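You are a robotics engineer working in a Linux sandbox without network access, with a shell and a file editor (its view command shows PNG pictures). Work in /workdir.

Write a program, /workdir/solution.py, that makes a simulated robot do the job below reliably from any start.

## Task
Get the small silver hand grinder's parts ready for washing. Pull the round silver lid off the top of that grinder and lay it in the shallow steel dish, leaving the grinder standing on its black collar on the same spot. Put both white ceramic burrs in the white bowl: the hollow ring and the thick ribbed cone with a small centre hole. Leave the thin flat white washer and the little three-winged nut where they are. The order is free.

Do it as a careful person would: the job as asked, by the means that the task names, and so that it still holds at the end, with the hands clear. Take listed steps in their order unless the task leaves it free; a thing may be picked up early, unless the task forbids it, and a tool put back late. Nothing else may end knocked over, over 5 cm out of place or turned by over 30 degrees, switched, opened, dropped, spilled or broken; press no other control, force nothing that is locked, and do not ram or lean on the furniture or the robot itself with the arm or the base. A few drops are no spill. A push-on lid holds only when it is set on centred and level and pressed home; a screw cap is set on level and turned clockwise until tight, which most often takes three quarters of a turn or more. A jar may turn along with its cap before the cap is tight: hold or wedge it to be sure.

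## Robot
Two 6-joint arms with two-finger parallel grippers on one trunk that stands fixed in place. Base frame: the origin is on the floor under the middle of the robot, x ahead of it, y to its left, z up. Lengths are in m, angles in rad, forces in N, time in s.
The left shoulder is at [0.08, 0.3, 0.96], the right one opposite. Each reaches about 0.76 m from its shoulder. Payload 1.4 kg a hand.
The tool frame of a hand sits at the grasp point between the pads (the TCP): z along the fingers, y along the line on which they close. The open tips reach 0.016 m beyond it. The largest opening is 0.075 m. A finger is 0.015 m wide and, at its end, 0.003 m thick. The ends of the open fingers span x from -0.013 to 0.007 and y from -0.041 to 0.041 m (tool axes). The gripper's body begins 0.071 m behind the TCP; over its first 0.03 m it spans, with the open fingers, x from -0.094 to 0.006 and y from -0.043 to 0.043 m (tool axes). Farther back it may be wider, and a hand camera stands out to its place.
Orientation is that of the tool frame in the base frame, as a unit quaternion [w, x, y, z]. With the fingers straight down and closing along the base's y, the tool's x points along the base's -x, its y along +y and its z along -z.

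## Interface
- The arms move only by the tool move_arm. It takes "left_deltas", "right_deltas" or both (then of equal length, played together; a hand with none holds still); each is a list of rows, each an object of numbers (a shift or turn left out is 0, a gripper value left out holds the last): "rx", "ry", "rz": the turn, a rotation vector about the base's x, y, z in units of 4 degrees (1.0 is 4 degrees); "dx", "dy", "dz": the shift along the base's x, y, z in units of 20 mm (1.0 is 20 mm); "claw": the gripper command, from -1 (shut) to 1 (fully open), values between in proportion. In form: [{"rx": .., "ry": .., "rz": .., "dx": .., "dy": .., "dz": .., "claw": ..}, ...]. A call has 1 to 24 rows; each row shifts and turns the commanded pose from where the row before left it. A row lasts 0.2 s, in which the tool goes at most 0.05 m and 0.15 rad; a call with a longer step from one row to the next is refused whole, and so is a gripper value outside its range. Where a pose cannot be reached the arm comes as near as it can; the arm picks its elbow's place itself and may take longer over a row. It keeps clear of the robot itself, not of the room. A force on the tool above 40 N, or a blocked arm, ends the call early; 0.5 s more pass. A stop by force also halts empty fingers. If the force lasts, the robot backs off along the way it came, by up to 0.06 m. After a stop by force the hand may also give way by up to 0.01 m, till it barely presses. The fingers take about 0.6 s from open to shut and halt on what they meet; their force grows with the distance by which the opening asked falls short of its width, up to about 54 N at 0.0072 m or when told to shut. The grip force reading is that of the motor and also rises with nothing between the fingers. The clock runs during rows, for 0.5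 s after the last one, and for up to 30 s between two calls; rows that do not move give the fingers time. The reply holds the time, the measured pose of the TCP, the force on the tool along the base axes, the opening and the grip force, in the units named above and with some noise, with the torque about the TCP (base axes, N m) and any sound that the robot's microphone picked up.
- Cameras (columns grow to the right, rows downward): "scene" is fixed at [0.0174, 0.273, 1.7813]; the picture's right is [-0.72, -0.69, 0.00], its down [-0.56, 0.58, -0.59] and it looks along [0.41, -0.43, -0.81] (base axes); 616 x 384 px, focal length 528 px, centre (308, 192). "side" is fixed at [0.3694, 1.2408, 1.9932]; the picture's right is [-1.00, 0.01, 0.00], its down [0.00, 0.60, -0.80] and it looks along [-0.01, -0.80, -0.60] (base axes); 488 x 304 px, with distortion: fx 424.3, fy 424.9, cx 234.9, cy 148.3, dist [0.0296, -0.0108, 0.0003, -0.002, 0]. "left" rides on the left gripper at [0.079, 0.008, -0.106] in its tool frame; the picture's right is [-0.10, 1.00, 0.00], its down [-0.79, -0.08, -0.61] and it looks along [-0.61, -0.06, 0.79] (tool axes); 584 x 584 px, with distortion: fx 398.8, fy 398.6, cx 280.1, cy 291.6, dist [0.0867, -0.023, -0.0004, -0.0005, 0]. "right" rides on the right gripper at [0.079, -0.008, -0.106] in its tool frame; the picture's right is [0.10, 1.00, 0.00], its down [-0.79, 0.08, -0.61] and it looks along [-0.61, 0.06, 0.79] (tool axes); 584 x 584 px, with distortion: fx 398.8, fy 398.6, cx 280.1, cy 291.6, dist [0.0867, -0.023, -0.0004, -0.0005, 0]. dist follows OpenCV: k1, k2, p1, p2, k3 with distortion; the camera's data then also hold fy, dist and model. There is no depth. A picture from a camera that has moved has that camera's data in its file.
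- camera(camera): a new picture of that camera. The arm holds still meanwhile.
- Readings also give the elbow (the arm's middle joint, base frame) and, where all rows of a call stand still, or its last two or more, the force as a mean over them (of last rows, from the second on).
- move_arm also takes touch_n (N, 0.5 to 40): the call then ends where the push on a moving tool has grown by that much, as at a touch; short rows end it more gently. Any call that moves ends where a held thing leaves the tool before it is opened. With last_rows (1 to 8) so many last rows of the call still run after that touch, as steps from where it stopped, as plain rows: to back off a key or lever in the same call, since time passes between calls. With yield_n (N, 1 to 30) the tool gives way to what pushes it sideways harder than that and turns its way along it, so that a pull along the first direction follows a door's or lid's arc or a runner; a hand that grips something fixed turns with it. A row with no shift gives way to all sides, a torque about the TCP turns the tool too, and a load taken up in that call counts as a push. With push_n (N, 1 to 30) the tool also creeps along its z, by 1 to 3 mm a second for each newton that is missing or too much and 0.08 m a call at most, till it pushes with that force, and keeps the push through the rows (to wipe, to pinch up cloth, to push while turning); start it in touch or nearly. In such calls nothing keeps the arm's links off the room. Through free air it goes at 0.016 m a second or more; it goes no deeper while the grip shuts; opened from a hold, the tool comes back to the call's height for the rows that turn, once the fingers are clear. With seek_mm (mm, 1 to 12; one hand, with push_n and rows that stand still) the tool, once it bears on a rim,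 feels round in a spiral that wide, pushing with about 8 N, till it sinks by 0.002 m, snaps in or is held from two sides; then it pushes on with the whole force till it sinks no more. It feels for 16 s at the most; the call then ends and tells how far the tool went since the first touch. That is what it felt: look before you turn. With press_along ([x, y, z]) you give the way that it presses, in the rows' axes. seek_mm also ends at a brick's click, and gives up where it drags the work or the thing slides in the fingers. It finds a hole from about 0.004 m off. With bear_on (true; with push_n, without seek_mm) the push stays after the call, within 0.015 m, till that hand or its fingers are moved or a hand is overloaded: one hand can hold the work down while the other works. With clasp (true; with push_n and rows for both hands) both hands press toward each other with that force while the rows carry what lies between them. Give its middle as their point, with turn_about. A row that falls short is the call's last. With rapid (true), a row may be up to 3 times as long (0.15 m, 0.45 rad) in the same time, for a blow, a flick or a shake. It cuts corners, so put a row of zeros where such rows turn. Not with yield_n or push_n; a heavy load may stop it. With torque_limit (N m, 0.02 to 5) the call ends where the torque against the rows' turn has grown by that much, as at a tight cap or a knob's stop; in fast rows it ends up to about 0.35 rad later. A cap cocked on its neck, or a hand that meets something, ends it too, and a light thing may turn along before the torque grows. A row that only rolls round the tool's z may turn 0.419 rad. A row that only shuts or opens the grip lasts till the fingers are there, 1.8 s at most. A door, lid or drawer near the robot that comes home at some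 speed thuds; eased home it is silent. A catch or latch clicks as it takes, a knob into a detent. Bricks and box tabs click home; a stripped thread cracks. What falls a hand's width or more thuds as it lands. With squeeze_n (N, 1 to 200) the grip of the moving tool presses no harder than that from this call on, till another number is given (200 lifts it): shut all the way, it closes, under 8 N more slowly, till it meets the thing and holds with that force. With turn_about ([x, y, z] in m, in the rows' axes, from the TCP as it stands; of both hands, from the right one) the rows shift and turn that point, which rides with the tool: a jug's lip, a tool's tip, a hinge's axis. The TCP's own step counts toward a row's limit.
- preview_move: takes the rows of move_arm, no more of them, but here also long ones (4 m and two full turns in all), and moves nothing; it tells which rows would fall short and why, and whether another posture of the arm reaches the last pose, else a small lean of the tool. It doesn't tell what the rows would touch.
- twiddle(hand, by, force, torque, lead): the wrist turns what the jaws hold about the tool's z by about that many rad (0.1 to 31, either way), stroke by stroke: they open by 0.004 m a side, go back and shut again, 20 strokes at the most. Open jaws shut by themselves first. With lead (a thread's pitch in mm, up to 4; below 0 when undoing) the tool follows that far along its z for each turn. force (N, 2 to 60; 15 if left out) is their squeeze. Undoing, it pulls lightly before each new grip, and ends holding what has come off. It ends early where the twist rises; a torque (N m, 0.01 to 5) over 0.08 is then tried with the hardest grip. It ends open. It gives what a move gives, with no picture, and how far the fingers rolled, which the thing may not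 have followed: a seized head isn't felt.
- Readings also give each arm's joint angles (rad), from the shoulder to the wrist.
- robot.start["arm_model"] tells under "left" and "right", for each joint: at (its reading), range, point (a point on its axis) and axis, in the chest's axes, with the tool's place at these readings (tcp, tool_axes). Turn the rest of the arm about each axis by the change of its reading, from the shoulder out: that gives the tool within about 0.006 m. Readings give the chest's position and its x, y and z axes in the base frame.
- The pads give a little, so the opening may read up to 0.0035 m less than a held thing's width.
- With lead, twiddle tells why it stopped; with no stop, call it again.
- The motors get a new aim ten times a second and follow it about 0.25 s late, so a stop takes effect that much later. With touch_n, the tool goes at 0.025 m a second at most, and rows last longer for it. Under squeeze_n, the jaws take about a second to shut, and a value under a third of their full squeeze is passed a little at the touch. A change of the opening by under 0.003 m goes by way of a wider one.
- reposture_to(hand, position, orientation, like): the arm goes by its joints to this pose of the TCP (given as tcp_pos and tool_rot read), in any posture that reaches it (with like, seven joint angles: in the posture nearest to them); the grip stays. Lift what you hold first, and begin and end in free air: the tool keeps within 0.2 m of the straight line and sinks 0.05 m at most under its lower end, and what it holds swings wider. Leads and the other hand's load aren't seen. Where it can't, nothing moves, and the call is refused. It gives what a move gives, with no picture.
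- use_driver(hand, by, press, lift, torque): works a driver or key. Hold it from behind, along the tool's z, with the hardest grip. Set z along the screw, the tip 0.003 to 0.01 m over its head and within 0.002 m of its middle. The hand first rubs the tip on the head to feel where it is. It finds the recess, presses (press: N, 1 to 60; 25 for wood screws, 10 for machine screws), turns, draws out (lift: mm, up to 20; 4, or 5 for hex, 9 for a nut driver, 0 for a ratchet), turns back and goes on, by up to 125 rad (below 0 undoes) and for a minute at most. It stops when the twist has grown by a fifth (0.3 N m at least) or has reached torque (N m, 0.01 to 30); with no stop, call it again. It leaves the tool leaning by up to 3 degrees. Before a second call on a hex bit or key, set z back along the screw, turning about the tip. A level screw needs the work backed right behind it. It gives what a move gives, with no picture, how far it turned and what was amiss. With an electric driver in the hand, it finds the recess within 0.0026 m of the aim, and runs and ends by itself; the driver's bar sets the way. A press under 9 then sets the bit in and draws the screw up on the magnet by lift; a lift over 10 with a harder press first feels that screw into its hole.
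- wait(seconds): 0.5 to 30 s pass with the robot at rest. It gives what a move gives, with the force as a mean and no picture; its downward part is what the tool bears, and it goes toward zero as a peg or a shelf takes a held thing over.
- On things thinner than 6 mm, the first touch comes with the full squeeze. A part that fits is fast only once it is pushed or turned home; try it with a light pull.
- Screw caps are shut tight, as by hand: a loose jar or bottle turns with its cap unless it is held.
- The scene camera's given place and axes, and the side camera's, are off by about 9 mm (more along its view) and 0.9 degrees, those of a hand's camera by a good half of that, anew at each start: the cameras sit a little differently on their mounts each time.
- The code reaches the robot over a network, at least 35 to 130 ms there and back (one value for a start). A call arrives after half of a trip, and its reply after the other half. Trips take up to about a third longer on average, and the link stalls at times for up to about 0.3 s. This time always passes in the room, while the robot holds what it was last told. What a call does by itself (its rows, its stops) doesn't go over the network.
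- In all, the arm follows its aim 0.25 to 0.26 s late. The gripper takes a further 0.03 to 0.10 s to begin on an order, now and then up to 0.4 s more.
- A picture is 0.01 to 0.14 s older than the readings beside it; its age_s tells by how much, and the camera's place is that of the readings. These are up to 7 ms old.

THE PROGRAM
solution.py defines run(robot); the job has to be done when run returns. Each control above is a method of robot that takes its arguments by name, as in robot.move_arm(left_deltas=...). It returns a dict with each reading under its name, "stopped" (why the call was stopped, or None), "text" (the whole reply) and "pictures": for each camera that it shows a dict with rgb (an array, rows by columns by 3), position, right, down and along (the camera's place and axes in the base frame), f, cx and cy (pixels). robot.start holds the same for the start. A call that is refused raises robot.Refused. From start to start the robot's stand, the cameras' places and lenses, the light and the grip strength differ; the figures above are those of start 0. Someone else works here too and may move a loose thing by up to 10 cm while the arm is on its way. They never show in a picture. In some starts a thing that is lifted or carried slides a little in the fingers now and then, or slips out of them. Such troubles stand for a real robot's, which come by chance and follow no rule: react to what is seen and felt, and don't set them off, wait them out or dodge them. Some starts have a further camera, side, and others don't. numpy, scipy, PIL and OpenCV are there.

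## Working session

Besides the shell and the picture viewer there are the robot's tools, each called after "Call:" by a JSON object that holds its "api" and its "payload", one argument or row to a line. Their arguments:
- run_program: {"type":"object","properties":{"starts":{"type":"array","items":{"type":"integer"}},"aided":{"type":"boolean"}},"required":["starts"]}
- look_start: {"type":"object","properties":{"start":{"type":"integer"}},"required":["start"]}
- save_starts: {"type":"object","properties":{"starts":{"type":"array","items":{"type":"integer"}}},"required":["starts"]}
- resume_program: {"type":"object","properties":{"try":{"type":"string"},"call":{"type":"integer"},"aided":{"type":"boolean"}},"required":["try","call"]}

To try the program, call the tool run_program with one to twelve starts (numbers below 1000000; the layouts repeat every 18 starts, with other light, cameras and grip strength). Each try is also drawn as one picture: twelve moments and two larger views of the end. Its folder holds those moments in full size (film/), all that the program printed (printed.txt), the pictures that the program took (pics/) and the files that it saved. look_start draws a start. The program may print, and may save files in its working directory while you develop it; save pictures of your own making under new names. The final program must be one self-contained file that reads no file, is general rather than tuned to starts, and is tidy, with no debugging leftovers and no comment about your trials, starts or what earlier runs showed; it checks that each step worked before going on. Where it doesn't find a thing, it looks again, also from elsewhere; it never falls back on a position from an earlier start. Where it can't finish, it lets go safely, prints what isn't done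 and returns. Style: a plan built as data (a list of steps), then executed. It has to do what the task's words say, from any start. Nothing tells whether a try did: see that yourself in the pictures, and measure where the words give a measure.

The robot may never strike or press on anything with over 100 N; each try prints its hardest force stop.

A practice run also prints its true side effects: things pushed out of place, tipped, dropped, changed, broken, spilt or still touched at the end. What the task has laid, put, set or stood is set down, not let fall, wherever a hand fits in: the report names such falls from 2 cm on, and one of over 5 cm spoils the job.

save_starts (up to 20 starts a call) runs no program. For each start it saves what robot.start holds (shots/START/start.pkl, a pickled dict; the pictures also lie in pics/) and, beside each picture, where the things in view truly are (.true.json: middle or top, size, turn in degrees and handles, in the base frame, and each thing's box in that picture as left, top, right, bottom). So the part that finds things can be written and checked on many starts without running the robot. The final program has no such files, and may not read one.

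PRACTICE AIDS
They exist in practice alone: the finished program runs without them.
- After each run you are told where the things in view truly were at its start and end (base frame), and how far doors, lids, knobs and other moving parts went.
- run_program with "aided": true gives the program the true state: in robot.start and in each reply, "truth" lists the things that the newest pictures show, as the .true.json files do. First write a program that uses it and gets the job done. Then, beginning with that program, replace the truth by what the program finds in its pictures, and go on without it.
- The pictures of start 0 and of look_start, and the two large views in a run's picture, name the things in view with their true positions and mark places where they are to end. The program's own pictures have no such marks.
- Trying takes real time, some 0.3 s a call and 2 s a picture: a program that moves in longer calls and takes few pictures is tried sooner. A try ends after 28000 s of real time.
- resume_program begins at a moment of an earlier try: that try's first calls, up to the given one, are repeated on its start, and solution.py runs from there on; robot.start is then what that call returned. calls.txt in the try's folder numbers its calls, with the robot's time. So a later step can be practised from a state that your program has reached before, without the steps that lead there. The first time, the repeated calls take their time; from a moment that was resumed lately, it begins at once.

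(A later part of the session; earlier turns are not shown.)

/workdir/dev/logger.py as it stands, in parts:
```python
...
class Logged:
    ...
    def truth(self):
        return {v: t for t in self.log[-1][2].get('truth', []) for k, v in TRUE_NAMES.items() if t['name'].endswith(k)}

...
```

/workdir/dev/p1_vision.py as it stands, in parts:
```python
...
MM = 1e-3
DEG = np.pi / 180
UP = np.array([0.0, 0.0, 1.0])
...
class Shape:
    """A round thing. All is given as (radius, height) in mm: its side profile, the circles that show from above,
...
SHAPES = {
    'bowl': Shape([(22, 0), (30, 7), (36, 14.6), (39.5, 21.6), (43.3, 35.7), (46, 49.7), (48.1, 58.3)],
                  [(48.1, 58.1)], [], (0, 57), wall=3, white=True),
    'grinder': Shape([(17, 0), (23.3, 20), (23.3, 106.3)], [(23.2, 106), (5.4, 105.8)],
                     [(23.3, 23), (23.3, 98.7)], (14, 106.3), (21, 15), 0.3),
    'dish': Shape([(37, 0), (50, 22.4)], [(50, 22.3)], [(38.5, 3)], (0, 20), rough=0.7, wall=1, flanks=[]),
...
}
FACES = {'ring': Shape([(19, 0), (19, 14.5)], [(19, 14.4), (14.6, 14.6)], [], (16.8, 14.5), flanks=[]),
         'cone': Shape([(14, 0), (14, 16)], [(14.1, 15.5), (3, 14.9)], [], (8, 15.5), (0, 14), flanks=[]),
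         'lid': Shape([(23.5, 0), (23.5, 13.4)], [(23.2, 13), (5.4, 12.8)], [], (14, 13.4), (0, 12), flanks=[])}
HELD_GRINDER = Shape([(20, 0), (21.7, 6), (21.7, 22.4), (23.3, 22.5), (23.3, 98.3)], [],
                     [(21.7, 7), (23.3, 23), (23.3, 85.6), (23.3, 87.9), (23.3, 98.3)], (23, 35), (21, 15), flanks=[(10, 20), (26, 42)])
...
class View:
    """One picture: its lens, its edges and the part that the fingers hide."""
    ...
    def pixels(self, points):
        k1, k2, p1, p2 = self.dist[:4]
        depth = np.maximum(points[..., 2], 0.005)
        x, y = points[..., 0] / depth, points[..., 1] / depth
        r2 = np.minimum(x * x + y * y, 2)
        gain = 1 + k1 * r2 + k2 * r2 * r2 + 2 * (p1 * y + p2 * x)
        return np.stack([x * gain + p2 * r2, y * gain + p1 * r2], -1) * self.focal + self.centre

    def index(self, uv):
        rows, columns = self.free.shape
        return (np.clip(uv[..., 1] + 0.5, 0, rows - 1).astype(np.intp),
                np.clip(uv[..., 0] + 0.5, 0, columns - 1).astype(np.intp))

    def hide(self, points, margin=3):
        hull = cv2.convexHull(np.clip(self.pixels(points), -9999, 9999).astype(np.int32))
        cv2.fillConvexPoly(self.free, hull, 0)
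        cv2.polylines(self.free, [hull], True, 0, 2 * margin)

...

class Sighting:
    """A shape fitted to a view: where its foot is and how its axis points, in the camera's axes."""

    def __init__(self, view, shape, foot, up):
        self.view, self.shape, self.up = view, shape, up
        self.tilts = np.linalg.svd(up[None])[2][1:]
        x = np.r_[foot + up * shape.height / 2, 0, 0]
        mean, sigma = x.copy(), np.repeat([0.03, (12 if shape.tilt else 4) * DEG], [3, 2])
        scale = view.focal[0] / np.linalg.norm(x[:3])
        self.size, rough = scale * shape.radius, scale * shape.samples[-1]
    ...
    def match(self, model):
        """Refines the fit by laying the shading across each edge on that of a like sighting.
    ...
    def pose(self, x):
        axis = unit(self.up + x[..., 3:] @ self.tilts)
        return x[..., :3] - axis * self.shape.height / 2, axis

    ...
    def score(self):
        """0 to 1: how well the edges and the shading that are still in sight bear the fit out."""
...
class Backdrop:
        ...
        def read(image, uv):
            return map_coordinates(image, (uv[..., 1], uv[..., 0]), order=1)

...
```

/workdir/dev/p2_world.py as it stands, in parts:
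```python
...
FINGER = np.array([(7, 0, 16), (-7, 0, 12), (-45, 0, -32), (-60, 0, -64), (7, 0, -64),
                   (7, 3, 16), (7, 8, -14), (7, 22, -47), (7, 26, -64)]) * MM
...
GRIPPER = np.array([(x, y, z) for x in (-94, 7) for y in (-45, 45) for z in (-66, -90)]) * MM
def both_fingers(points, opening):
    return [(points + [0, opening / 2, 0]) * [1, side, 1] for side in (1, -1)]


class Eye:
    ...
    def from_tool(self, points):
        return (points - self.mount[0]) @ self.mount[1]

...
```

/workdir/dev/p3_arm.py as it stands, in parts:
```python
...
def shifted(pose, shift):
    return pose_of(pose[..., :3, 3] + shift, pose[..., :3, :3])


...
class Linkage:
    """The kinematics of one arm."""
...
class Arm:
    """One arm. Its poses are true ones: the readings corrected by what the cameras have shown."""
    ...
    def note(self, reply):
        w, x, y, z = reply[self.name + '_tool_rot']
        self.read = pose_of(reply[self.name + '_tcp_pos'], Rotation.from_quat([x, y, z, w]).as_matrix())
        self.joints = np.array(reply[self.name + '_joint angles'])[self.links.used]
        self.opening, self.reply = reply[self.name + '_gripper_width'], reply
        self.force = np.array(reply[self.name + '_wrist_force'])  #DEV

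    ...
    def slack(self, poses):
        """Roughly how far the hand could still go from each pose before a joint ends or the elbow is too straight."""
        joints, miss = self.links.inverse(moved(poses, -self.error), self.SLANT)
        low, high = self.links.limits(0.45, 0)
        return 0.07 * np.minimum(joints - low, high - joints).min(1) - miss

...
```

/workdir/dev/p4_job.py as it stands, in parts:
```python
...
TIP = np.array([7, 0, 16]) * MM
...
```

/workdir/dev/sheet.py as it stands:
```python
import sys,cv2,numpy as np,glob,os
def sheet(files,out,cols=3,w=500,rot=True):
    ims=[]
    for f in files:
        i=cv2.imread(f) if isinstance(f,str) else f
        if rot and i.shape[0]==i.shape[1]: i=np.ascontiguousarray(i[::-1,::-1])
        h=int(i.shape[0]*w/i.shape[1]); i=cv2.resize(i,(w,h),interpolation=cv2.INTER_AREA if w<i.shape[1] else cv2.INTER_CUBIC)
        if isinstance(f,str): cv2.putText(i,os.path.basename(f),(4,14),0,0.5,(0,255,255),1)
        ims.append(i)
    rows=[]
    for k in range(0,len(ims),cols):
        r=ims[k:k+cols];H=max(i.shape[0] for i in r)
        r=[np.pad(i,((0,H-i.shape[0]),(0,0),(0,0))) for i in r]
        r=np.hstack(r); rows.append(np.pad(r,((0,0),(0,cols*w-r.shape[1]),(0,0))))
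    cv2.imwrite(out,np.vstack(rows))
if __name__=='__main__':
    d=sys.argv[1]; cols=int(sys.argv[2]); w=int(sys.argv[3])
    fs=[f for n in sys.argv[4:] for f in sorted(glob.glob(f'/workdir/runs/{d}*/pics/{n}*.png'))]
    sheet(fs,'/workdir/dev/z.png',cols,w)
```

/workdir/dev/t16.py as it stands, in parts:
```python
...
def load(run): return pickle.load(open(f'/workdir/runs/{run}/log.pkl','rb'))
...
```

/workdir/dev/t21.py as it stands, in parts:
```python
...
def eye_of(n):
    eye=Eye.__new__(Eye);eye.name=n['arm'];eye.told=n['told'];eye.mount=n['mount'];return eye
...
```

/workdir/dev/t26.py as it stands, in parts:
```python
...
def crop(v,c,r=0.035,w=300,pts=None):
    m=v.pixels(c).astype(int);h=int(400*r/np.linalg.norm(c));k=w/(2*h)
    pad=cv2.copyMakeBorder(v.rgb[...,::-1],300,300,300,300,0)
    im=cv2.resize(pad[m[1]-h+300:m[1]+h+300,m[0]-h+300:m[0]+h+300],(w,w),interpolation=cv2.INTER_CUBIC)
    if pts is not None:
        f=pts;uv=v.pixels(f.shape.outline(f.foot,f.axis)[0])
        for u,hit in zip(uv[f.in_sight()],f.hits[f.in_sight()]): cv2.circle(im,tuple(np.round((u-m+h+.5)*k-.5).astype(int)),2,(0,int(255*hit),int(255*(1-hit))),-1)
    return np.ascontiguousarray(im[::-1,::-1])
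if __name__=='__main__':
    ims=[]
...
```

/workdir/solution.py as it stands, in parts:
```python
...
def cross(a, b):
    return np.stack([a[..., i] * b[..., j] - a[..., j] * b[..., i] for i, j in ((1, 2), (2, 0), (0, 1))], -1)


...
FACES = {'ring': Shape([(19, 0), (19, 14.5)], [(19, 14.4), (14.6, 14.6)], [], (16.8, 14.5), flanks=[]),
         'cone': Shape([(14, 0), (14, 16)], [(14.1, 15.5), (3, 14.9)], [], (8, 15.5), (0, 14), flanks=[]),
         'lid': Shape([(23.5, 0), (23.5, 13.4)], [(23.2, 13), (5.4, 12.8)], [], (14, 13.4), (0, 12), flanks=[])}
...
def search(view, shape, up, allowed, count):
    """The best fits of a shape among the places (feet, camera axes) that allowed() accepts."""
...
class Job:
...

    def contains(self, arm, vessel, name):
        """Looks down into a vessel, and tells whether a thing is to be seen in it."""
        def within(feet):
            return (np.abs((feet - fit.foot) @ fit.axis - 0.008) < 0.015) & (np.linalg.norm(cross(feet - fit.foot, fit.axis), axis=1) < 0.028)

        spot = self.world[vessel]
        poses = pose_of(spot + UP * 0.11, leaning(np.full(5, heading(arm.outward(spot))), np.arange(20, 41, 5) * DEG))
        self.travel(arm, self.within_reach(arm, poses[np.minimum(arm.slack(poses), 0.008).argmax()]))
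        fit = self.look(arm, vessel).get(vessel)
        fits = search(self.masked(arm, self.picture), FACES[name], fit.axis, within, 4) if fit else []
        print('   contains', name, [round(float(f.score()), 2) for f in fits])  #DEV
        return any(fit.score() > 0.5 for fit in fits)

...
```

```bash
cd /workdir/runs; for r in 026_start20 026_start18; do echo == $r; grep "  pull \|grasp\|held\|lid edge\|Trouble" $r/trace.txt | grep -v "plan\|room" | sed 's/  */ /g; s/\[ /[/g' | awk '/ pull /{n++; if(n%2==1 && $NF=="False") next} {print}' | cut -c1-135 | head -48; done
```

```text
== 026_start20
 23 grasp ring 0.037
 52 grasp cone 0.0266
 78 grasp grinder 0.0462
 85 held 0.88 1 in hand [-1. 0.6 0.1 0. -0.2 -0. ] foot [-1.7 -0.7 5.2] tilt [0.72 0.01] ([0.581, -0.07, 0.965], 1)
 88 held 0.85 1 in hand [-1. 0.6 0.2 0. -0.2 -0. ] foot [-51.2 -24.8 7.6] tilt [-0.15 -0.83] ([0.532, -0.098, 0.968], 1)
 91 held 0.84 1 in hand [-1. 0.7 0.2 -0. -0.2 0. ] foot [-101.4 -26.7 10.8] tilt [-0.07 -0.05] ([0.481, -0.104, 0.97], 0)
 93 held 0.86 1 in hand [-1. 0.6 0.2 0. -0.3 -0. ] foot [-148.2 -35.3 13.3] tilt [-1.16 0.44] ([0.43, -0.109, 0.971], 2)
 98 held 0.81 1 in hand [-1. 0.7 0.2 0. -0.2 -0. ] foot [-154.6 -34.2 10.2] tilt [-0.69 0.72] ([0.419, -0.102, 0.968], 2)
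101 held 0.79 1 in hand [-1. 0.7 0.2 0. -0.2 -0.1] foot [-174.1 -15.3 10.7] tilt [-0.12 0.6 ] ([0.405, -0.089, 0.968], 1)
102 held 0.79 1 in hand [-1.1 0.7 0.2 0. -0.3 -0. ] foot [-174. -15.3 10.8] tilt [-0.16 0.65] ([0.405, -0.088, 0.968], 1)
102 lid edge [0.3 0.3 1. 1. 1. 1. 1. 1. 1. 1. ]
116 grasp lid 0.0462
120 pull 0.3 [0.8 -2.8 4.6 -0.9 -0.2 -0.1] [1.1 -2.2 5.1 -1. -0.2 -0.3] [-3.7 1.1 -5. ] [-1.5 -0.1 0.2] 0.0462 False
124 pull 0.7 [0.8 -5.2 10.1 -0.6 -0.2 -0.5] [2.2 -5.3 11. -1.3 0.1 -0.4] [-2.9 2. -6.4] [-0.7 -0.4 0. ] 0.0462 False
128 pull 1.2 [1.9 -7.3 16.3 -0.7 -0.4 -0.2] [3.1 -7.9 17.7 -0.7 -0. -0.2] [-2.7 1. -5.9] [-0.9 -0.3 1.1] 0.046 False
132 pull 2.0 [3.3 -9.8 25.7 -0.9 -0.8 -0.1] [4.5 -9.2 27.9 -0.4 -0.3 -0.1] [-1.1 0.8 -7.3] [-0.7 0.2 1.5] 0.046 False
136 pull 2.4 [3.6 -10.7 32.8 -0.6 -0.5 -0.1] [4.5 -9.8 35.3 -0.3 0.2 0.1] [-3.2 -0.2 -10.2] [-1.1 1.7 3.7] 0.046 False
140 pull 3.3 [5.1 -13. 40.6 -0.8 -0.9 -0.4] [5.4 -11.8 44.1 -0.4 0.1 -0.1] [-3. -0.1 -10.4] [-2.3 2.4 3.5] 0.046 False
144 pull 3.5 [5.4 -14.8 46.7 -0.7 -0.7 -0.5] [6. -13.7 50.4 -0.8 0.3 -0.3] [-2.9 0.3 -10.7] [-2.4 2.7 4. ] 0.046 False
148 pull 4.0 [5.7 -18. 53.6 -1. -0.5 -0.4] [6.5 -15.8 57.8 -0.8 0.4 -0.2] [-2.6 -1.7 -13.7] [-2.3 3.3 5.8] 0.046 False
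152 pull 4.5 [7.4 -19.1 60.4 -0.8 -0.6 -0.1] [7.8 -17.1 65.1 -0.6 0.2 -0.2] [-4.6 -1. -13.5] [-2. 2.9 6.7] 0.0462 False
156 pull 5.1 [9.4 -21.5 69.9 -0.7 -0.8 0. ] [9.7 -19.5 75.2 -0.4 -0.1 -0.4] [-3.2 -0.6 -14.6] [-1.6 2.7 8.6] 0.0462 False
158 Trouble: the lid does not come off.
168 held 0.80 1 in hand [-1.5 1. 1. -0.1 -1.2 0.2] foot [-165.9 -20. 8.1] tilt [-0.56 0.79] ([0.414, -0.091, 0.966], 1)
169 held 0.80 1 in hand [-1.5 1. 1. -0.1 -1.2 0.2] foot [-165.9 -19.9 8.1] tilt [-0.56 0.77] ([0.414, -0.091, 0.966], 1)
169 lid edge [0.3 0.7 1. 1. 1. 1. 1. 1. 1. 1. ]
179 grasp lid 0.046
183 pull 0.3 [0. -1.9 2.8 -0.8 0. -0.2] [-0.3 -1.1 3.3 -0.5 0.1 -0.1] [-4.3 -1. -4.2] [-0.6 1.4 -1.7] 0.046 False
187 pull 2.9 [0.6 -2.5 7.8 -0.1 -0.1 -0.5] [0.4 -2.1 10.8 -1. 0.2 -0.4] [-2.4 -1. -5.1] [-1.7 1.5 -0.9] 0.046 False
191 pull 3.4 [1.3 -5.5 13.4 -0.6 -0.4 -0.2] [1.7 -5.7 17.1 -1.1 -0. -0.2] [-3.8 0.5 -6.2] [1.9 -1. 0.2] 0.046 False
195 pull 4.2 [2.3 -6.9 20.4 -0.7 -0.5 -0.1] [2.1 -7.3 24.8 -0.5 0.1 -0.2] [-3.7 0.8 -7.6] [-0.6 1.2 0.8] 0.046 False
199 pull 5.0 [3.7 -9.3 27.9 -0.7 -0.9 -0.2] [2.8 -8.4 33.1 -0.5 0.1 -0.1] [-5.3 0.7 -11.5] [-0.1 1.6 2.7] 0.046 False
203 pull 5.7 [4.2 -11.1 37.1 -0.7 -0.6 -0.6] [3.1 -10.4 43. -0.3 0.6 -0.2] [-1.5 -1. -7.2] [-2.3 2.4 2.3] 0.0458 False
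207 pull 6.3 [5.3 -13.7 43.9 -0.8 -0.9 -0.4] [4.1 -12.5 50.4 -0.4 0.2 -0.2] [-1.8 -0.6 -8.1] [-1.2 2.1 2.6] 0.0458 False
211 pull 6.5 [6.1 -15.5 51.4 -0.6 -0.6 -0.2] [5. -14.3 58.1 -0.4 0.4 -0.2] [-3.5 -0.8 -10.9] [-3.4 3.2 4.1] 0.0458 False
215 pull 7.3 [7.8 -17.5 59.2 -0.8 -0.5 0. ] [6.1 -16.5 66.7 -0.8 0.2 -0.1] [-4.5 -1.7 -12.8] [-4.3 3.2 5.4] 0.0458 False
219 pull 7.8 [9.4 -19. 66.1 -0.5 -0.5 0.2] [7.9 -18.4 74. -0.7 0.2 -0.3] [-4.1 -1.5 -13.7] [-3.6 2.7 7.2] 0.0458 False
221 Trouble: the lid does not come off.
232 held 0.72 15 in hand [-3.7 1.2 -0.3 -0.2 -1.2 0.4] foot [-166. -19.4 9.2] tilt [-0.31 -0.08] ([0.41, -0.093, 0.967], 1)
235 held 0.79 1 in hand [-3.6 1.2 -0.3 -0.2 -1.2 0.5] foot [-160.4 -28.9 4.9] tilt [-0.14 1.11] ([0.418, -0.101, 0.964], 2)
242 held 0.74 1 in hand [-3.6 1.2 -0.3 -0.3 -1.2 0.5] foot [-118.8 -26.6 2.6] tilt [0.68 -2.4 ] ([0.459, -0.101, 0.964], 4)
247 held 0.83 1 in hand [-3.7 1.2 -0.2 -0.2 -1.2 0.5] foot [-69.3 -31.7 6.9] tilt [1.27 -0.76] ([0.507, -0.101, 0.969], 3)
249 held 0.78 1 in hand [-3.6 1.2 -0.3 -0.2 -1.1 0.5] foot [-20.5 -20.7 11.6] tilt [0.86 -0.01] ([0.556, -0.089, 0.973], 2)
252 held 0.82 1 in hand [-3.5 1.2 -0.5 -0.2 -0.9 0.4] foot [-1.6 0.1 8.5] tilt [0.97 -0.02] ([0.575, -0.068, 0.97], 1)
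253 held 0.84 1 in hand [-3.5 1.2 -0.5 -0.2 -0.9 0.5] foot [-5.2 2.6 9. ] tilt [1.31 -0.36] ([0.575, -0.068, 0.97], 1)
257 held 0.83 1 in hand [-3.5 1.2 -0.5 -0.2 -0.9 0.5] foot [-1. 1.5 0.3] tilt [-0.14 -0.2 ] ([0.58, -0.069, 0.961], 0)
271 grasp grinder 0.0462
278 held 0.83 1 in hand [1. -1. -0.3 -0. 0.3 0.1] foot [-4.4 4.4 -0.7] tilt [1.62 -1.4 ] ([0.577, -0.067, 0.961], 3)
== 026_start18
 23 grasp ring 0.0374
 26 Trouble: the left arm was stopped (stopped in row 7 (left hand): the held thing left the tool; the commanded pose is now the measur
 27 Trouble: the ring has slipped from the left hand.
 52 grasp ring 0.0373
 95 grasp cone 0.0266
126 grasp grinder 0.0461
131 held 0.92 2 in hand [6.4 -4.2 1. 0.4 3.2 -1.3] foot [-2.1 3.8 -1.2] tilt [2.35 -2.75] ([0.53, -0.072, 0.962], 4)
133 held 0.83 1 in hand [6.6 -4.2 0.8 0.4 3.3 -1.3] foot [-45.1 -34.5 15. ] tilt [-0.38 0.64] ([0.481, -0.103, 0.972], 4)
134 held 0.84 1 in hand [6.6 -4.2 0.8 0.4 3.3 -1.3] foot [-45.1 -34.5 15.1] tilt [-0.37 0.65] ([0.481, -0.103, 0.972], 4)
134 lid edge [0.7 1. 1. 1. 1. 1. 1. 1. 1. 1. ]
144 grasp lid 0.0462
148 pull 0.6 [0. -0.9 1.6 -0.3 0.2 -0.2] [0. -0.9 2.3 -0.3 0.2 -0.1] [-2.1 -0.6 -5.2] [-5. 1. -2.3] 0.0462 False
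152 pull 1.1 [-1.2 -3.4 6.7 -0.8 0.4 -0.4] [0.5 -3.8 8.2 -1.4 0.6 -0.3] [-7.3 1. -8.5] [-1.1 0.1 -0.6] 0.0462 False
156 pull 2.0 [-1.9 -3.3 8.6 -0.5 -0.1 -0.2] [0.6 -3.3 10.9 -1. 0.4 -0.1] [-1.6 0.8 -7. ] [2.2 -0.6 0.2] 0.0462 False
160 pull 2.6 [-2. -3.5 14.6 -0.3 -0.3 -0.1] [0.6 -4. 17.4 -0.5 0.2 -0.2] [-2.2 1.9 -7.7] [0.3 -1.1 2.1] 0.0462 False
164 pull 2.7 [0.2 -5.8 29.2 -0.7 -1. -0.2] [2. -6.6 32.4 -0.5 -0.2 -0. ] [-5.2 1.5 -9.2] [3.3 -1.2 4.1] 0.0462 False
168 pull 3.1 [-1. -6.1 34.6 -0.3 -0.2 -0.2] [1.9 -6.7 37.9 -0.2 0.7 -0. ] [-6.3 1. -10.7] [-1.8 1.1 3.8] 0.0462 False
172 pull 3.6 [0.1 -7. 40. -0.7 -0.6 -0.1] [2.7 -7.8 44. -0.4 0.3 -0.1] [-3.7 1.3 -12.2] [0.7 -0.1 5.4] 0.0462 False
176 pull 4.0 [1. -8.3 50.4 -0.4 -0.8 -0.2] [3.2 -8.4 54.7 -0.5 0.2 -0.2] [-3.3 -0.8 -10.4] [-2. 0.7 5.9] 0.0462 False
180 pull 4.2 [1.4 -9.8 57.7 -0.8 -0.8 -0.3] [3.3 -10. 62.4 -0.7 0.1 -0.3] [-8.1 0.3 -14. ] [-0.3 1.5 7.1] 0.0462 False
184 pull 4.8 [1.8 -10.8 62.9 -0.6 -0.3 -0.1] [4.1 -10.9 68. -0.4 0.7 -0.3] [-3.7 0.1 -13.6] [-1.1 1.6 6.9] 0.0462 True
186 Trouble: the lid does not come off.
194 held 0.84 1 in hand [5.1 -5.3 3.2 0.9 1.2 -2.3] foot [-48.9 -33. 6.5] tilt [0.98 2.42] ([0.481, -0.104, 0.963], 5)
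195 held 0.88 1 in hand [5.1 -5.3 3.3 0.9 1.1 -2.3] foot [-48.9 -33. 6.6] tilt [1. 2.48] ([0.481, -0.104, 0.963], 5)
195 lid edge [1. 0.6 1. 1. 1. 1. 1. 1. 1. 1. ]
204 grasp lid 0.0456
208 pull 0.3 [-1.3 -1.7 2.3 -0.5 0.7 -0.3] [-0.8 -0.8 2.8 -0.7 0.7 -0.5] [-5. -0.6 -4.3] [-2. -0.1 -1.5] 0.0456 False
212 pull 0.7 [-1.3 -3.4 6.7 -0.7 0.2 -0.2] [0.7 -3.2 7.8 -1.1 0.4 -0.2] [-2.9 0.9 -4.7] [2.4 -0.9 -0.5] 0.0456 False
216 pull 1.3 [-1.8 -2.8 11.5 -0.1 -0.1 0. ] [0.8 -3.1 12.9 -0.8 0.4 0. ] [-6. 0.8 -7.2] [-1.9 -0.3 -0.3] 0.0456 False
218 pull 2.2 [-1.2 -3. 14.4 -0.5 -0.8 -0.2] [0.8 -3.9 16.8 -0.3 0.5 -0. ] [-1.8 1.3 -6. ] [2. -1. 0.5] 0.0456 True
220 pull 21.7 [-0.2 -1.7 15.1 0.7 -1.2 0.1] [3. 0.2 36.3 1.9 -0.8 0.6] [2. 1. -1.4] [-2.8 1.6 -0.5] 0.0454 False
224 held 0.83 1 in hand [4.9 -5.6 3.5 1. 1. -2.6] foot [-49.5 -26.4 3.6] tilt [0.95 1.71] ([0.482, -0.105, 0.961], 5)
224 lid edge [0. 0. 0.3 0.3 0.3 0.3 0.4 0.4 0.3 0.2]
245 held 0.80 1 in hand [4.9 -5.6 3.5 1. 1. -2.5] foot [-49.6 -29. 8.1] tilt [0.02 0.31] ([0.483, -0.106, 0.965], 3)
248 held 0.87 1 in hand [5. -4.9 4.9 0.7 3.3 -2. ] foot [2.3 4.8 9.6] tilt [0.81 -1.88] ([0.531, -0.081, 0.968], 1)
249 held 0.86 1 in hand [5. -4.9 4.9 0.7 3.3 -1.9] foot [-0.4 -11.1 7.3] tilt [1.72 -0.56] ([0.531, -0.081, 0.968], 1)
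253 held 0.85 1 in hand [5. -5. 5. 0.7 3.2 -2. ] foot [0.6 0.3 -0.1] tilt [-0.63 -0.2 ] ([0.53, -0.069, 0.961], 1)
258 held 0.85 1 in hand [5. -4.9 4.9 0.7 3.2 -2. ] foot [-1.5 3.8 -0. ] tilt [0.47 -0.27] ([0.529, -0.067, 0.961], 0)
```

```bash
cd /workdir/dev; cat > t28.py <<'E'
import re,glob,pickle,sys
from t21 import *
for d in sorted(sum([glob.glob('/workdir/runs/'+p+'*') for p in sys.argv[1:]],[])):
    L=[l for l in open(d+'/trace.txt') if re.match(r'\s*\d+\s+pull -?\d',l) or 'grasp lid' in l]
    groups=[]
    for l in L:
        if 'grasp' in l: groups.append([int(l.split()[0])])
        else: groups[-1].append([float(x) for x in re.findall(r'-?\d+\.?\d*',l)]+['True' in l])
    log=pickle.load(open(d+'/log.pkl','rb'));st=log[0][2]
    lk=Linkage(st['arm_model']['right'],np.array(st['chest position']),np.array(st['chest axes']))
    for g in groups:
        if len(g)<3: continue
        a=Arm.__new__(Arm);a.links=lk;a.name='right';a.error=np.zeros(6);a.note(log[g[0]][2])
        hs=np.arange(0,0.3,0.01);sl=a.slack(shifted(a.read,np.outer(hs,UP)))
        pre=[r for r in g[1:] if r[1]<9][-1];last=g[-1]
        print(d[14:],'steps',len(g)-1,'holder',pre[2:5],'F',pre[16],pre[19],'parted',pre[1],last[1],'pop',[i+1 for i,r in enumerate(g[1:]) if r[-1]],'after',last[4:8],'reach',hs[(sl>0).argmin()],'pitch',round(np.arccos(-a.read[2,2])/DEG),'grip',log[g[0]][2]['right_gripper_force'])
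E
python3 t28.py 021 022 026
```

```text
Traceback (most recent call last):
  File "/workdir/dev/t28.py", line 10, in <module>
    lk=Linkage(st['arm_model']['right'],np.array(st['chest position']),np.array(st['chest axes']))
               ~~^^^^^^^^^^^^^
KeyError: 'arm_model'
```

```bash
cd /workdir/dev; python3 t28.py 022 026
```

```text
022_start1 steps 5 holder [0.1, -4.0, 9.0] F -6.2 -0.4 parted 6.5 22.4 pop [5] after [6.7, 0.4, -0.4, 0.1] reach 0.11 pitch 56 grip 56.7
022_start15 steps 9 holder [-0.8, -6.9, 18.4] F -9.0 2.4 parted 2.0 30.0 pop [] after [15.2, 1.4, -1.1, 0.6] reach 0.14 pitch 52 grip 58.2
022_start16 steps 3 holder [0.0, -0.1, 0.0] F -1.9 -0.4 parted 7.6 22.5 pop [] after [-0.2, 0.1, 0.1, -0.0] reach 0.1 pitch 57 grip 56.6
022_start17 steps 5 holder [0.7, -2.5, 7.0] F -4.8 -0.6 parted 0.5 16.2 pop [5] after [5.4, 0.7, -0.9, 0.2] reach 0.15 pitch 56 grip 54.8
026_start18 steps 20 holder [1.8, -10.8, 62.9] F -13.6 6.9 parted 4.8 4.8 pop [20] after [62.9, -0.6, -0.3, -0.1] reach 0.15 pitch 60 grip 54.3
026_start18 steps 8 holder [-1.2, -3.0, 14.4] F -6.0 0.5 parted 2.2 21.7 pop [7] after [15.1, 0.7, -1.2, 0.1] reach 0.14 pitch 58 grip 53.9
026_start19 steps 13 holder [2.2, -10.9, 41.1] F -7.9 4.5 parted 3.7 58.1 pop [3] after [13.1, 4.0, 3.0, 1.6] reach 0.11 pitch 56 grip 57.2
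026_start20 steps 20 holder [9.4, -21.5, 69.9] F -14.6 8.6 parted 5.1 5.1 pop [] after [69.9, -0.7, -0.8, 0.0] reach 0.16 pitch 57 grip 52.1
026_start20 steps 20 holder [9.4, -19.0, 66.1] F -13.7 7.2 parted 7.8 7.8 pop [] after [66.1, -0.5, -0.5, 0.2] reach 0.16 pitch 57 grip 52.0
026_start20 steps 4 holder [0.4, -2.6, 6.1] F -5.8 0.4 parted 5.1 21.5 pop [] after [2.4, 0.6, -0.1, 0.3] reach 0.11 pitch 57 grip 52.1
026_start21 steps 3 holder [-0.4, 0.2, -0.3] F -2.4 -1.7 parted 4.4 19.6 pop [] after [-0.3, 0.0, 0.1, -0.1] reach 0.1 pitch 56 grip 54.4
026_start22 steps 12 holder [1.3, -10.2, 30.5] F -10.9 3.0 parted 3.1 73.0 pop [1] after [4.4, 3.9, 2.3, 1.9] reach 0.15 pitch 55 grip 52.6
026_start23 steps 20 holder [8.1, -19.6, 69.0] F -13.4 7.2 parted 5.8 5.8 pop [] after [69.0, -0.4, -0.6, -0.3] reach 0.15 pitch 55 grip 58.6
026_start23 steps 10 holder [2.6, -8.8, 32.4] F -9.4 1.9 parted 2.5 29.2 pop [] after [22.8, 1.8, 0.4, 0.4] reach 0.15 pitch 55 grip 58.5
026_start24 steps 5 holder [-1.6, -3.1, 6.6] F -3.6 -1.3 parted 0.8 19.4 pop [] after [3.5, 0.3, 0.0, -0.1] reach 0.13 pitch 58 grip 50.9
026_start25 steps 19 holder [6.5, -15.2, 60.9] F -11.8 4.9 parted 5.8 84.5 pop [4] after [15.9, 5.7, 5.6, 3.1] reach 0.11 pitch 57 grip 50.5
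```

```bash
cd /workdir/dev; cat > t29.py <<'E'
import re,glob,pickle,sys
from t21 import *
from sheet import sheet
ims=[]
for d in sorted(sum([glob.glob('/workdir/runs/'+p+'*') for p in sys.argv[1:]],[])):
    L=[l for l in open(d+'/trace.txt') if re.match(r'\s*\d+\s+pull -?\d',l) or 'grasp lid' in l]
    groups=[]
    for l in L:
        if 'grasp' in l: groups.append([int(l.split()[0])])
        else: groups[-1].append([float(x) for x in re.findall(r'-?\d+\.?\d*',l)]+['True' in l])
    log,notes=load(d[14:])
    for g in groups:
        if len(g)<3: continue
        i=g[0]-1;n=[n for k,n in notes.items() if k<i and n['arm']=='right' and 'grinder' in n['fits']][-1]
        eye=eye_of(n);v=View(log[i][2]['pictures']['right']);v0=View(log[n['i']][2]['pictures']['right'])
        for part in both_fingers(FINGER,0.061)+[GRIPPER]: v.hide(eye.from_tool(part))
        p0,a0=eye.pose(v0,n['error']);p1,a1=eye.pose(v,n['error']);foot,axis=n['fits']['grinder'][:2]
        foot,axis=(p0+a0@foot-p1)@a1,(a0@axis)@a1
        f=Sighting(v,SHAPES['grinder'],foot,axis)
        def tips(foot,axis):
            t=np.array([eye.from_tool(p) for p in both_fingers(TIP,0.047)])
            return np.round((t-foot)@axis*1e3,1)
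        top=(f.foot+f.axis*0.102)@eye.mount[1].T+eye.mount[0]
        print(d[14:],'steps',len(g)-1,'open',log[g[0]][2]['right_gripper_width'],'pred',tips(foot,axis),'fit %.2f'%f.score(),tips(f.foot,f.axis),'lid in tool',np.round(top*1e3,1))
E
python3 t29.py 022 026
```

```text
022_start1 steps 5 open 0.0456 pred [97.  96.8] fit 0.88 [96.8 96.6] lid in tool [ 5.6 -2.   8.9]
022_start15 steps 9 open 0.0459 pred [94.6 95.7] fit 0.81 [94.5 95.5] lid in tool [ 5.4 -0.3  7. ]
022_start16 steps 3 open 0.0454 pred [97.3 97.1] fit 0.71 [97.2 97.3] lid in tool [ 5.4 -1.2  9.8]
022_start17 steps 5 open 0.0452 pred [96.8 96.2] fit 0.66 [98.  98.4] lid in tool [6.8 0.2 9.8]
026_start18 steps 20 open 0.0462 pred [97.3 96.2] fit 0.48 [94.8 94. ] lid in tool [ 5.6 -0.8  5.1]
026_start18 steps 8 open 0.0456 pred [96.8 97.5] fit 0.70 [97.  97.8] lid in tool [ 3.6 -0.8 12.6]
026_start19 steps 13 open 0.0458 pred [95.4 95.7] fit 0.88 [95.7 96. ] lid in tool [5.2 0.7 8. ]
026_start20 steps 20 open 0.0462 pred [96.2 95.8] fit 0.77 [94.9 94.7] lid in tool [ 4.6 -2.1  7. ]
026_start20 steps 20 open 0.046 pred [95.9 96.2] fit 0.82 [96.  96.7] lid in tool [ 5.2 -1.   8.7]
026_start20 steps 4 open 0.046 pred [96.4 96.4] fit 0.79 [96.1 96. ] lid in tool [ 3.9 -1.1  9.7]
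026_start21 steps 3 open 0.0456 pred [97.5 97.6] fit 0.77 [97.7 97.7] lid in tool [ 6.1 -0.5  9.5]
026_start22 steps 12 open 0.0461 pred [95.7 95.9] fit 0.75 [96.2 96.3] lid in tool [ 4.9 -3.2  9.1]
026_start23 steps 20 open 0.0458 pred [95.5 95.4] fit 0.80 [94.9 94.9] lid in tool [ 4.2 -1.1  7.5]
026_start23 steps 10 open 0.0458 pred [95.9 96.1] fit 0.79 [94.6 94.8] lid in tool [ 5.1 -0.   6.1]
026_start24 steps 5 open 0.0458 pred [96.8 96.7] fit 0.83 [96.6 96.8] lid in tool [ 5.8 -1.8  8.7]
026_start25 steps 19 open 0.0459 pred [96.6 96.3] fit 0.87 [95.9 95.8] lid in tool [ 4.9 -1.4  8.1]
```

```bash
cd /workdir/dev; grep -h "^PULL_GRIP" ../runs/020_start3/solution.py; cat > t30.py <<'E'
# in-vessel checks on logged looks
import re,glob,sys
from t26 import *
def cases(prefixes):
    for d in sorted(sum([glob.glob('/workdir/runs/'+p+'*') for p in prefixes],[])):
        log,notes=load(d[14:])
        for l in open(d+'/trace.txt'):
            if 'contains' in l:
                i,name=int(l.split()[0]),l.split()[2];n=notes[i];vessel='dish' if name=='lid' else 'bowl'
                if vessel not in n['fits']: continue
                eye=eye_of(n);v=View(log[i][2]['pictures'][n['arm']])
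                for part in both_fingers(FINGER,n['opening'])+[GRIPPER]: v.hide(eye.from_tool(part))
                yield d[14:],i,name,v,n['fits'][vessel][:2],l.split(None,3)[3].strip()
def fits_of(v,shape,foot,axis,count=4):
    def within(feet): return (np.abs((feet - foot) @ axis - 0.008) < 0.015) & (np.linalg.norm(cross(feet - foot, axis), axis=1) < 0.028)
    return search(v,shape,axis,within,count)
if __name__=='__main__':
    ims=[]
    for run,i,name,v,(foot,axis),sc in cases(['026']):
        if name=='ring' or float(sc[1:].split(',')[0])>0.62: continue
        f=fits_of(v,FACES[name],foot,axis)[0]
        im=crop(v,foot+axis*0.012,0.05 if name=='lid' else 0.035,w=320,pts=f);cv2.putText(im,f'{run[9:]} {i} {f.score():.2f}',(3,20),0,.7,(0,0,255),2);ims.append(im)
    sheet(ims,'z.png',5,310,rot=False)
E
python3 t30.py
```

```text
PULL_GRIP = Grip(np.array([7, 0, 9]) * MM, LID_FOOT, 47 * MM, 25)
```

View /workdir/dev/z.png

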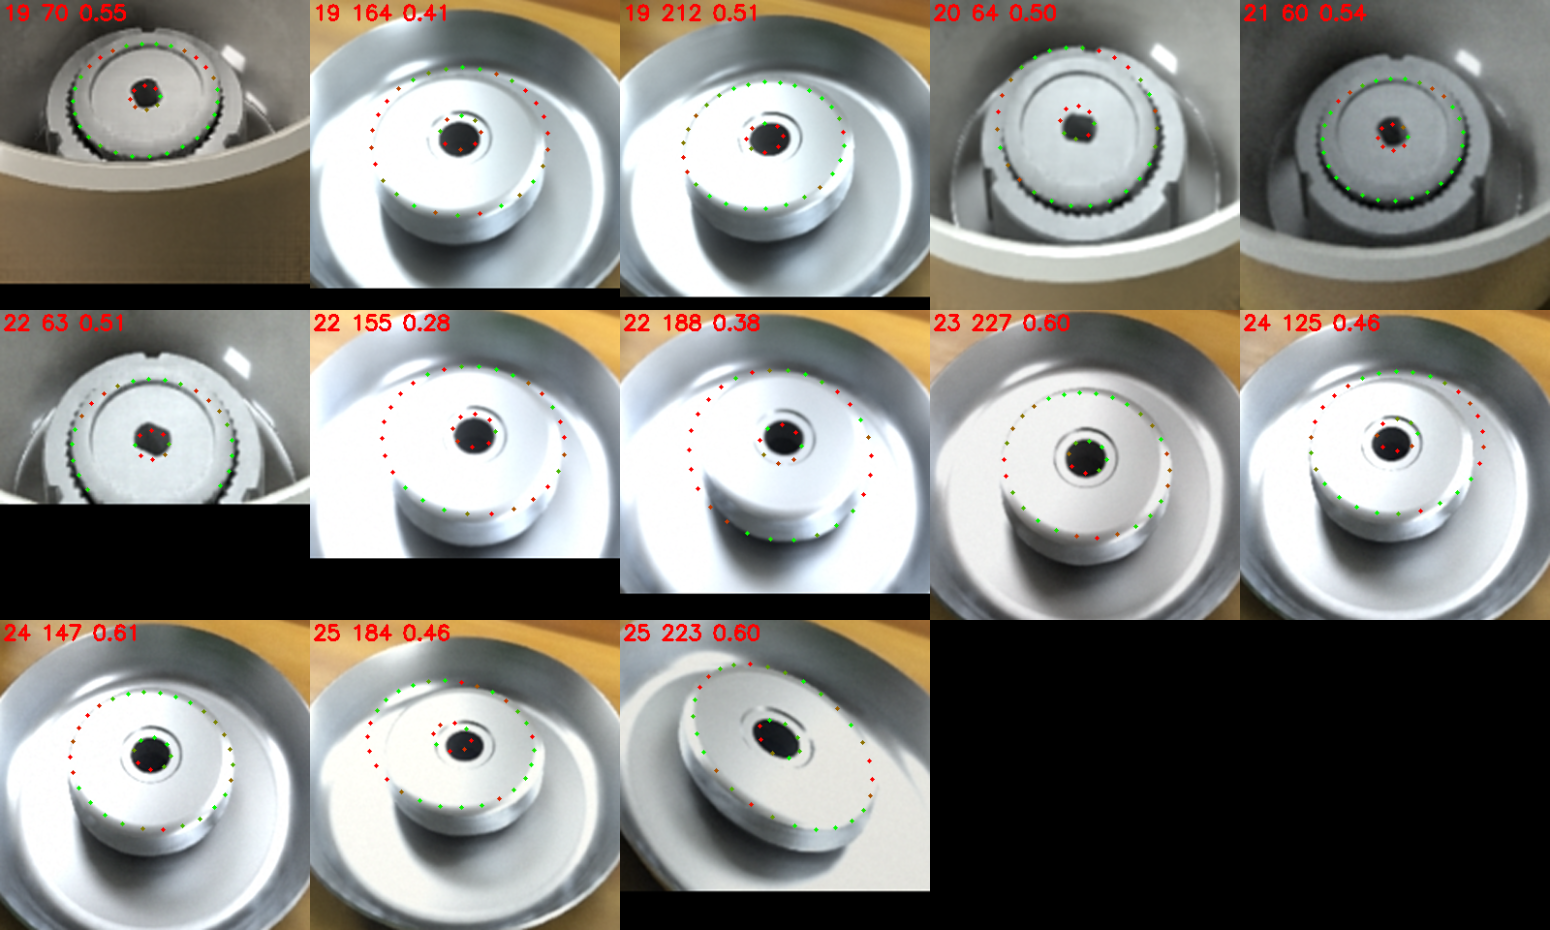

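```bash
cd /workdir/dev; python3 - <<'E'
s=open('p1_vision.py').read()
a=s.index("FACES = {"); b=s.index("HELD_GRINDER")
s=s[:a]+'''RING_FACE = Shape([(19, 0), (19, 14.5)], [(19, 14.4), (14.6, 14.6)], [], (16.8, 14.5), flanks=[])
HOLES = {'cone': 3 * MM, 'lid': 5.3 * MM}
'''+s[b:]
s=s.replace('''class Sighting:
''','''def hole_depth(view, middle, axis, radius):
    """0 to 1: how much darker than its surround the darkest round hole near the middle of a plane is."""
    level = np.mgrid[-80:81, -80:81].T * radius / 5
    at = view.index(view.pixels(middle + level @ np.linalg.svd(axis[None])[2][1:]))
    light, away = view.light[at] + 10, np.hypot(*np.mgrid[-11:12, -11:12])
    inside = cv2.dilate(np.where(view.free[at], light, 300), (away < 2.5).astype(np.uint8))
    around = cv2.erode(light, (np.abs(away - 11) < 0.6).astype(np.uint8))
    return 1 - (inside / around)[np.linalg.norm(level, axis=-1) < 0.028].min()


class Sighting:
''')
open('p1_vision.py','w').write(s)
E
cat > t31.py <<'E'
from t30 import *
out={}
for run,i,name,v,(foot,axis),sc in cases(['022','023','026']):
    vessel='dish' if name=='lid' else 'bowl'
    k='lid' if name=='lid' else 'cone'
    h=hole_depth(v,foot+axis*0.021,axis,HOLES[k])
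    out.setdefault(name+' case, '+k+' hole',[]).append(f'{run[1:3]}{run[9:]}:{h:.2f}')
    if name=='ring': out.setdefault('ring face',[]).append('%.2f'%max([f.score() for f in fits_of(v,RING_FACE,foot,axis)]+[0]))
for k,v in out.items(): print(k,' '.join(v))
# empty dishes
import glob
hs=[]
for d in sorted(glob.glob('/workdir/runs/026*')+glob.glob('/workdir/runs/022*')):
    log,notes=load(d[14:])
    for i,n in notes.items():
        if 'dish' in n['fits'] and 'lid' not in n['inside'] and log[i][0]=='camera' and np.linalg.norm(n['fits']['dish'][0])<0.26 and n['arm'] in log[i][2]['pictures']:
            T=truth(log[i])
            if 'lid' in T and T['lid']['centre'][2]<0.92: continue
            eye=eye_of(n);v=View(log[i][2]['pictures'][n['arm']])
            for part in both_fingers(FINGER,n['opening'])+[GRIPPER]: v.hide(eye.from_tool(part))
            foot,axis=n['fits']['dish'][:2];hs.append(hole_depth(v,foot+axis*0.021,axis,HOLES['lid']))
print('empty dish',len(hs),np.round(sorted(hs)[-8:],2))
E
python3 t31.py
```

```text
ring case, cone hole 230:0.06 230:0.03 2316:0.06 2316:0.07 2618:0.03 2618:0.27 2619:0.05 2620:0.08 2621:-0.01 2622:0.27 2623:0.00 2624:0.06 2625:0.36
ring face 0.35 0.23 0.30 0.74 0.21 0.79 0.63 0.61 0.80 0.76 0.78 0.83 0.69
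cone case, cone hole 230:0.08 2316:0.07 2618:0.69 2619:0.74 2620:0.71 2621:0.71 2622:0.68 2623:0.66 2624:0.72 2625:0.70
lid case, lid hole 230:0.85 2618:0.86 2619:0.77 2619:0.76 2620:0.84 2621:0.83 2622:0.77 2622:0.82 2623:0.82 2624:0.81 2624:0.82 2625:0.78 2625:0.81
empty dish 65 [0.1  0.1  0.1  0.11 0.11 0.11 0.12 0.19]
```

```bash
cd /workdir/runs; grep -h -A1 "BLOCKED" 026*/trace.txt | grep settle; grep -h "lid edge" 026*/trace.txt 022*/trace.txt| cut -c1-80 | awk '{s=0;n=0;gsub(/[\[\]]/," ");for(i=4;i<=NF;i++){s+=$i;n++};printf "%s:%.2f ",$1,s/n}'; echo; cd ../dev; python3 - <<'E'
from t26 import *
ims=[]
for run,i in (('026_start20',324),('026_start20',329),('026_start20',102),('026_start18',224)):
    log,notes=load(run)
    while log[i][0]!='camera': i-=1
    v=View(log[i][2]['pictures']['left']);im=np.ascontiguousarray(v.rgb[::-1,::-1,::-1]);cv2.putText(im,f'{run[9:]} {i}',(3,20),0,.7,(0,0,255),2);ims.append(im)
sheet(ims,'z.png',4,390,rot=False)
E
```

```text
 86   settle 7 [-0.2 -0.2 -4.8]
187   settle 6 [-0.2  0.9 -7. ]
277   settle 4 [-2.  -3.5 -7.4]
133   settle 6 [-0.1 -0.   5.5]
142   settle 6 [1.4 0.3 5.2]
134:0.97 195:0.96 224:0.25 113:0.95 154:0.33 102:0.86 169:0.90 289:0.99 324:0.57 329:0.48 77:0.87 104:0.26 102:0.87 145:0.12 107:1.00 170:0.73 217:0.12 89:0.79 115:0.24 123:0.85 174:0.10 
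```

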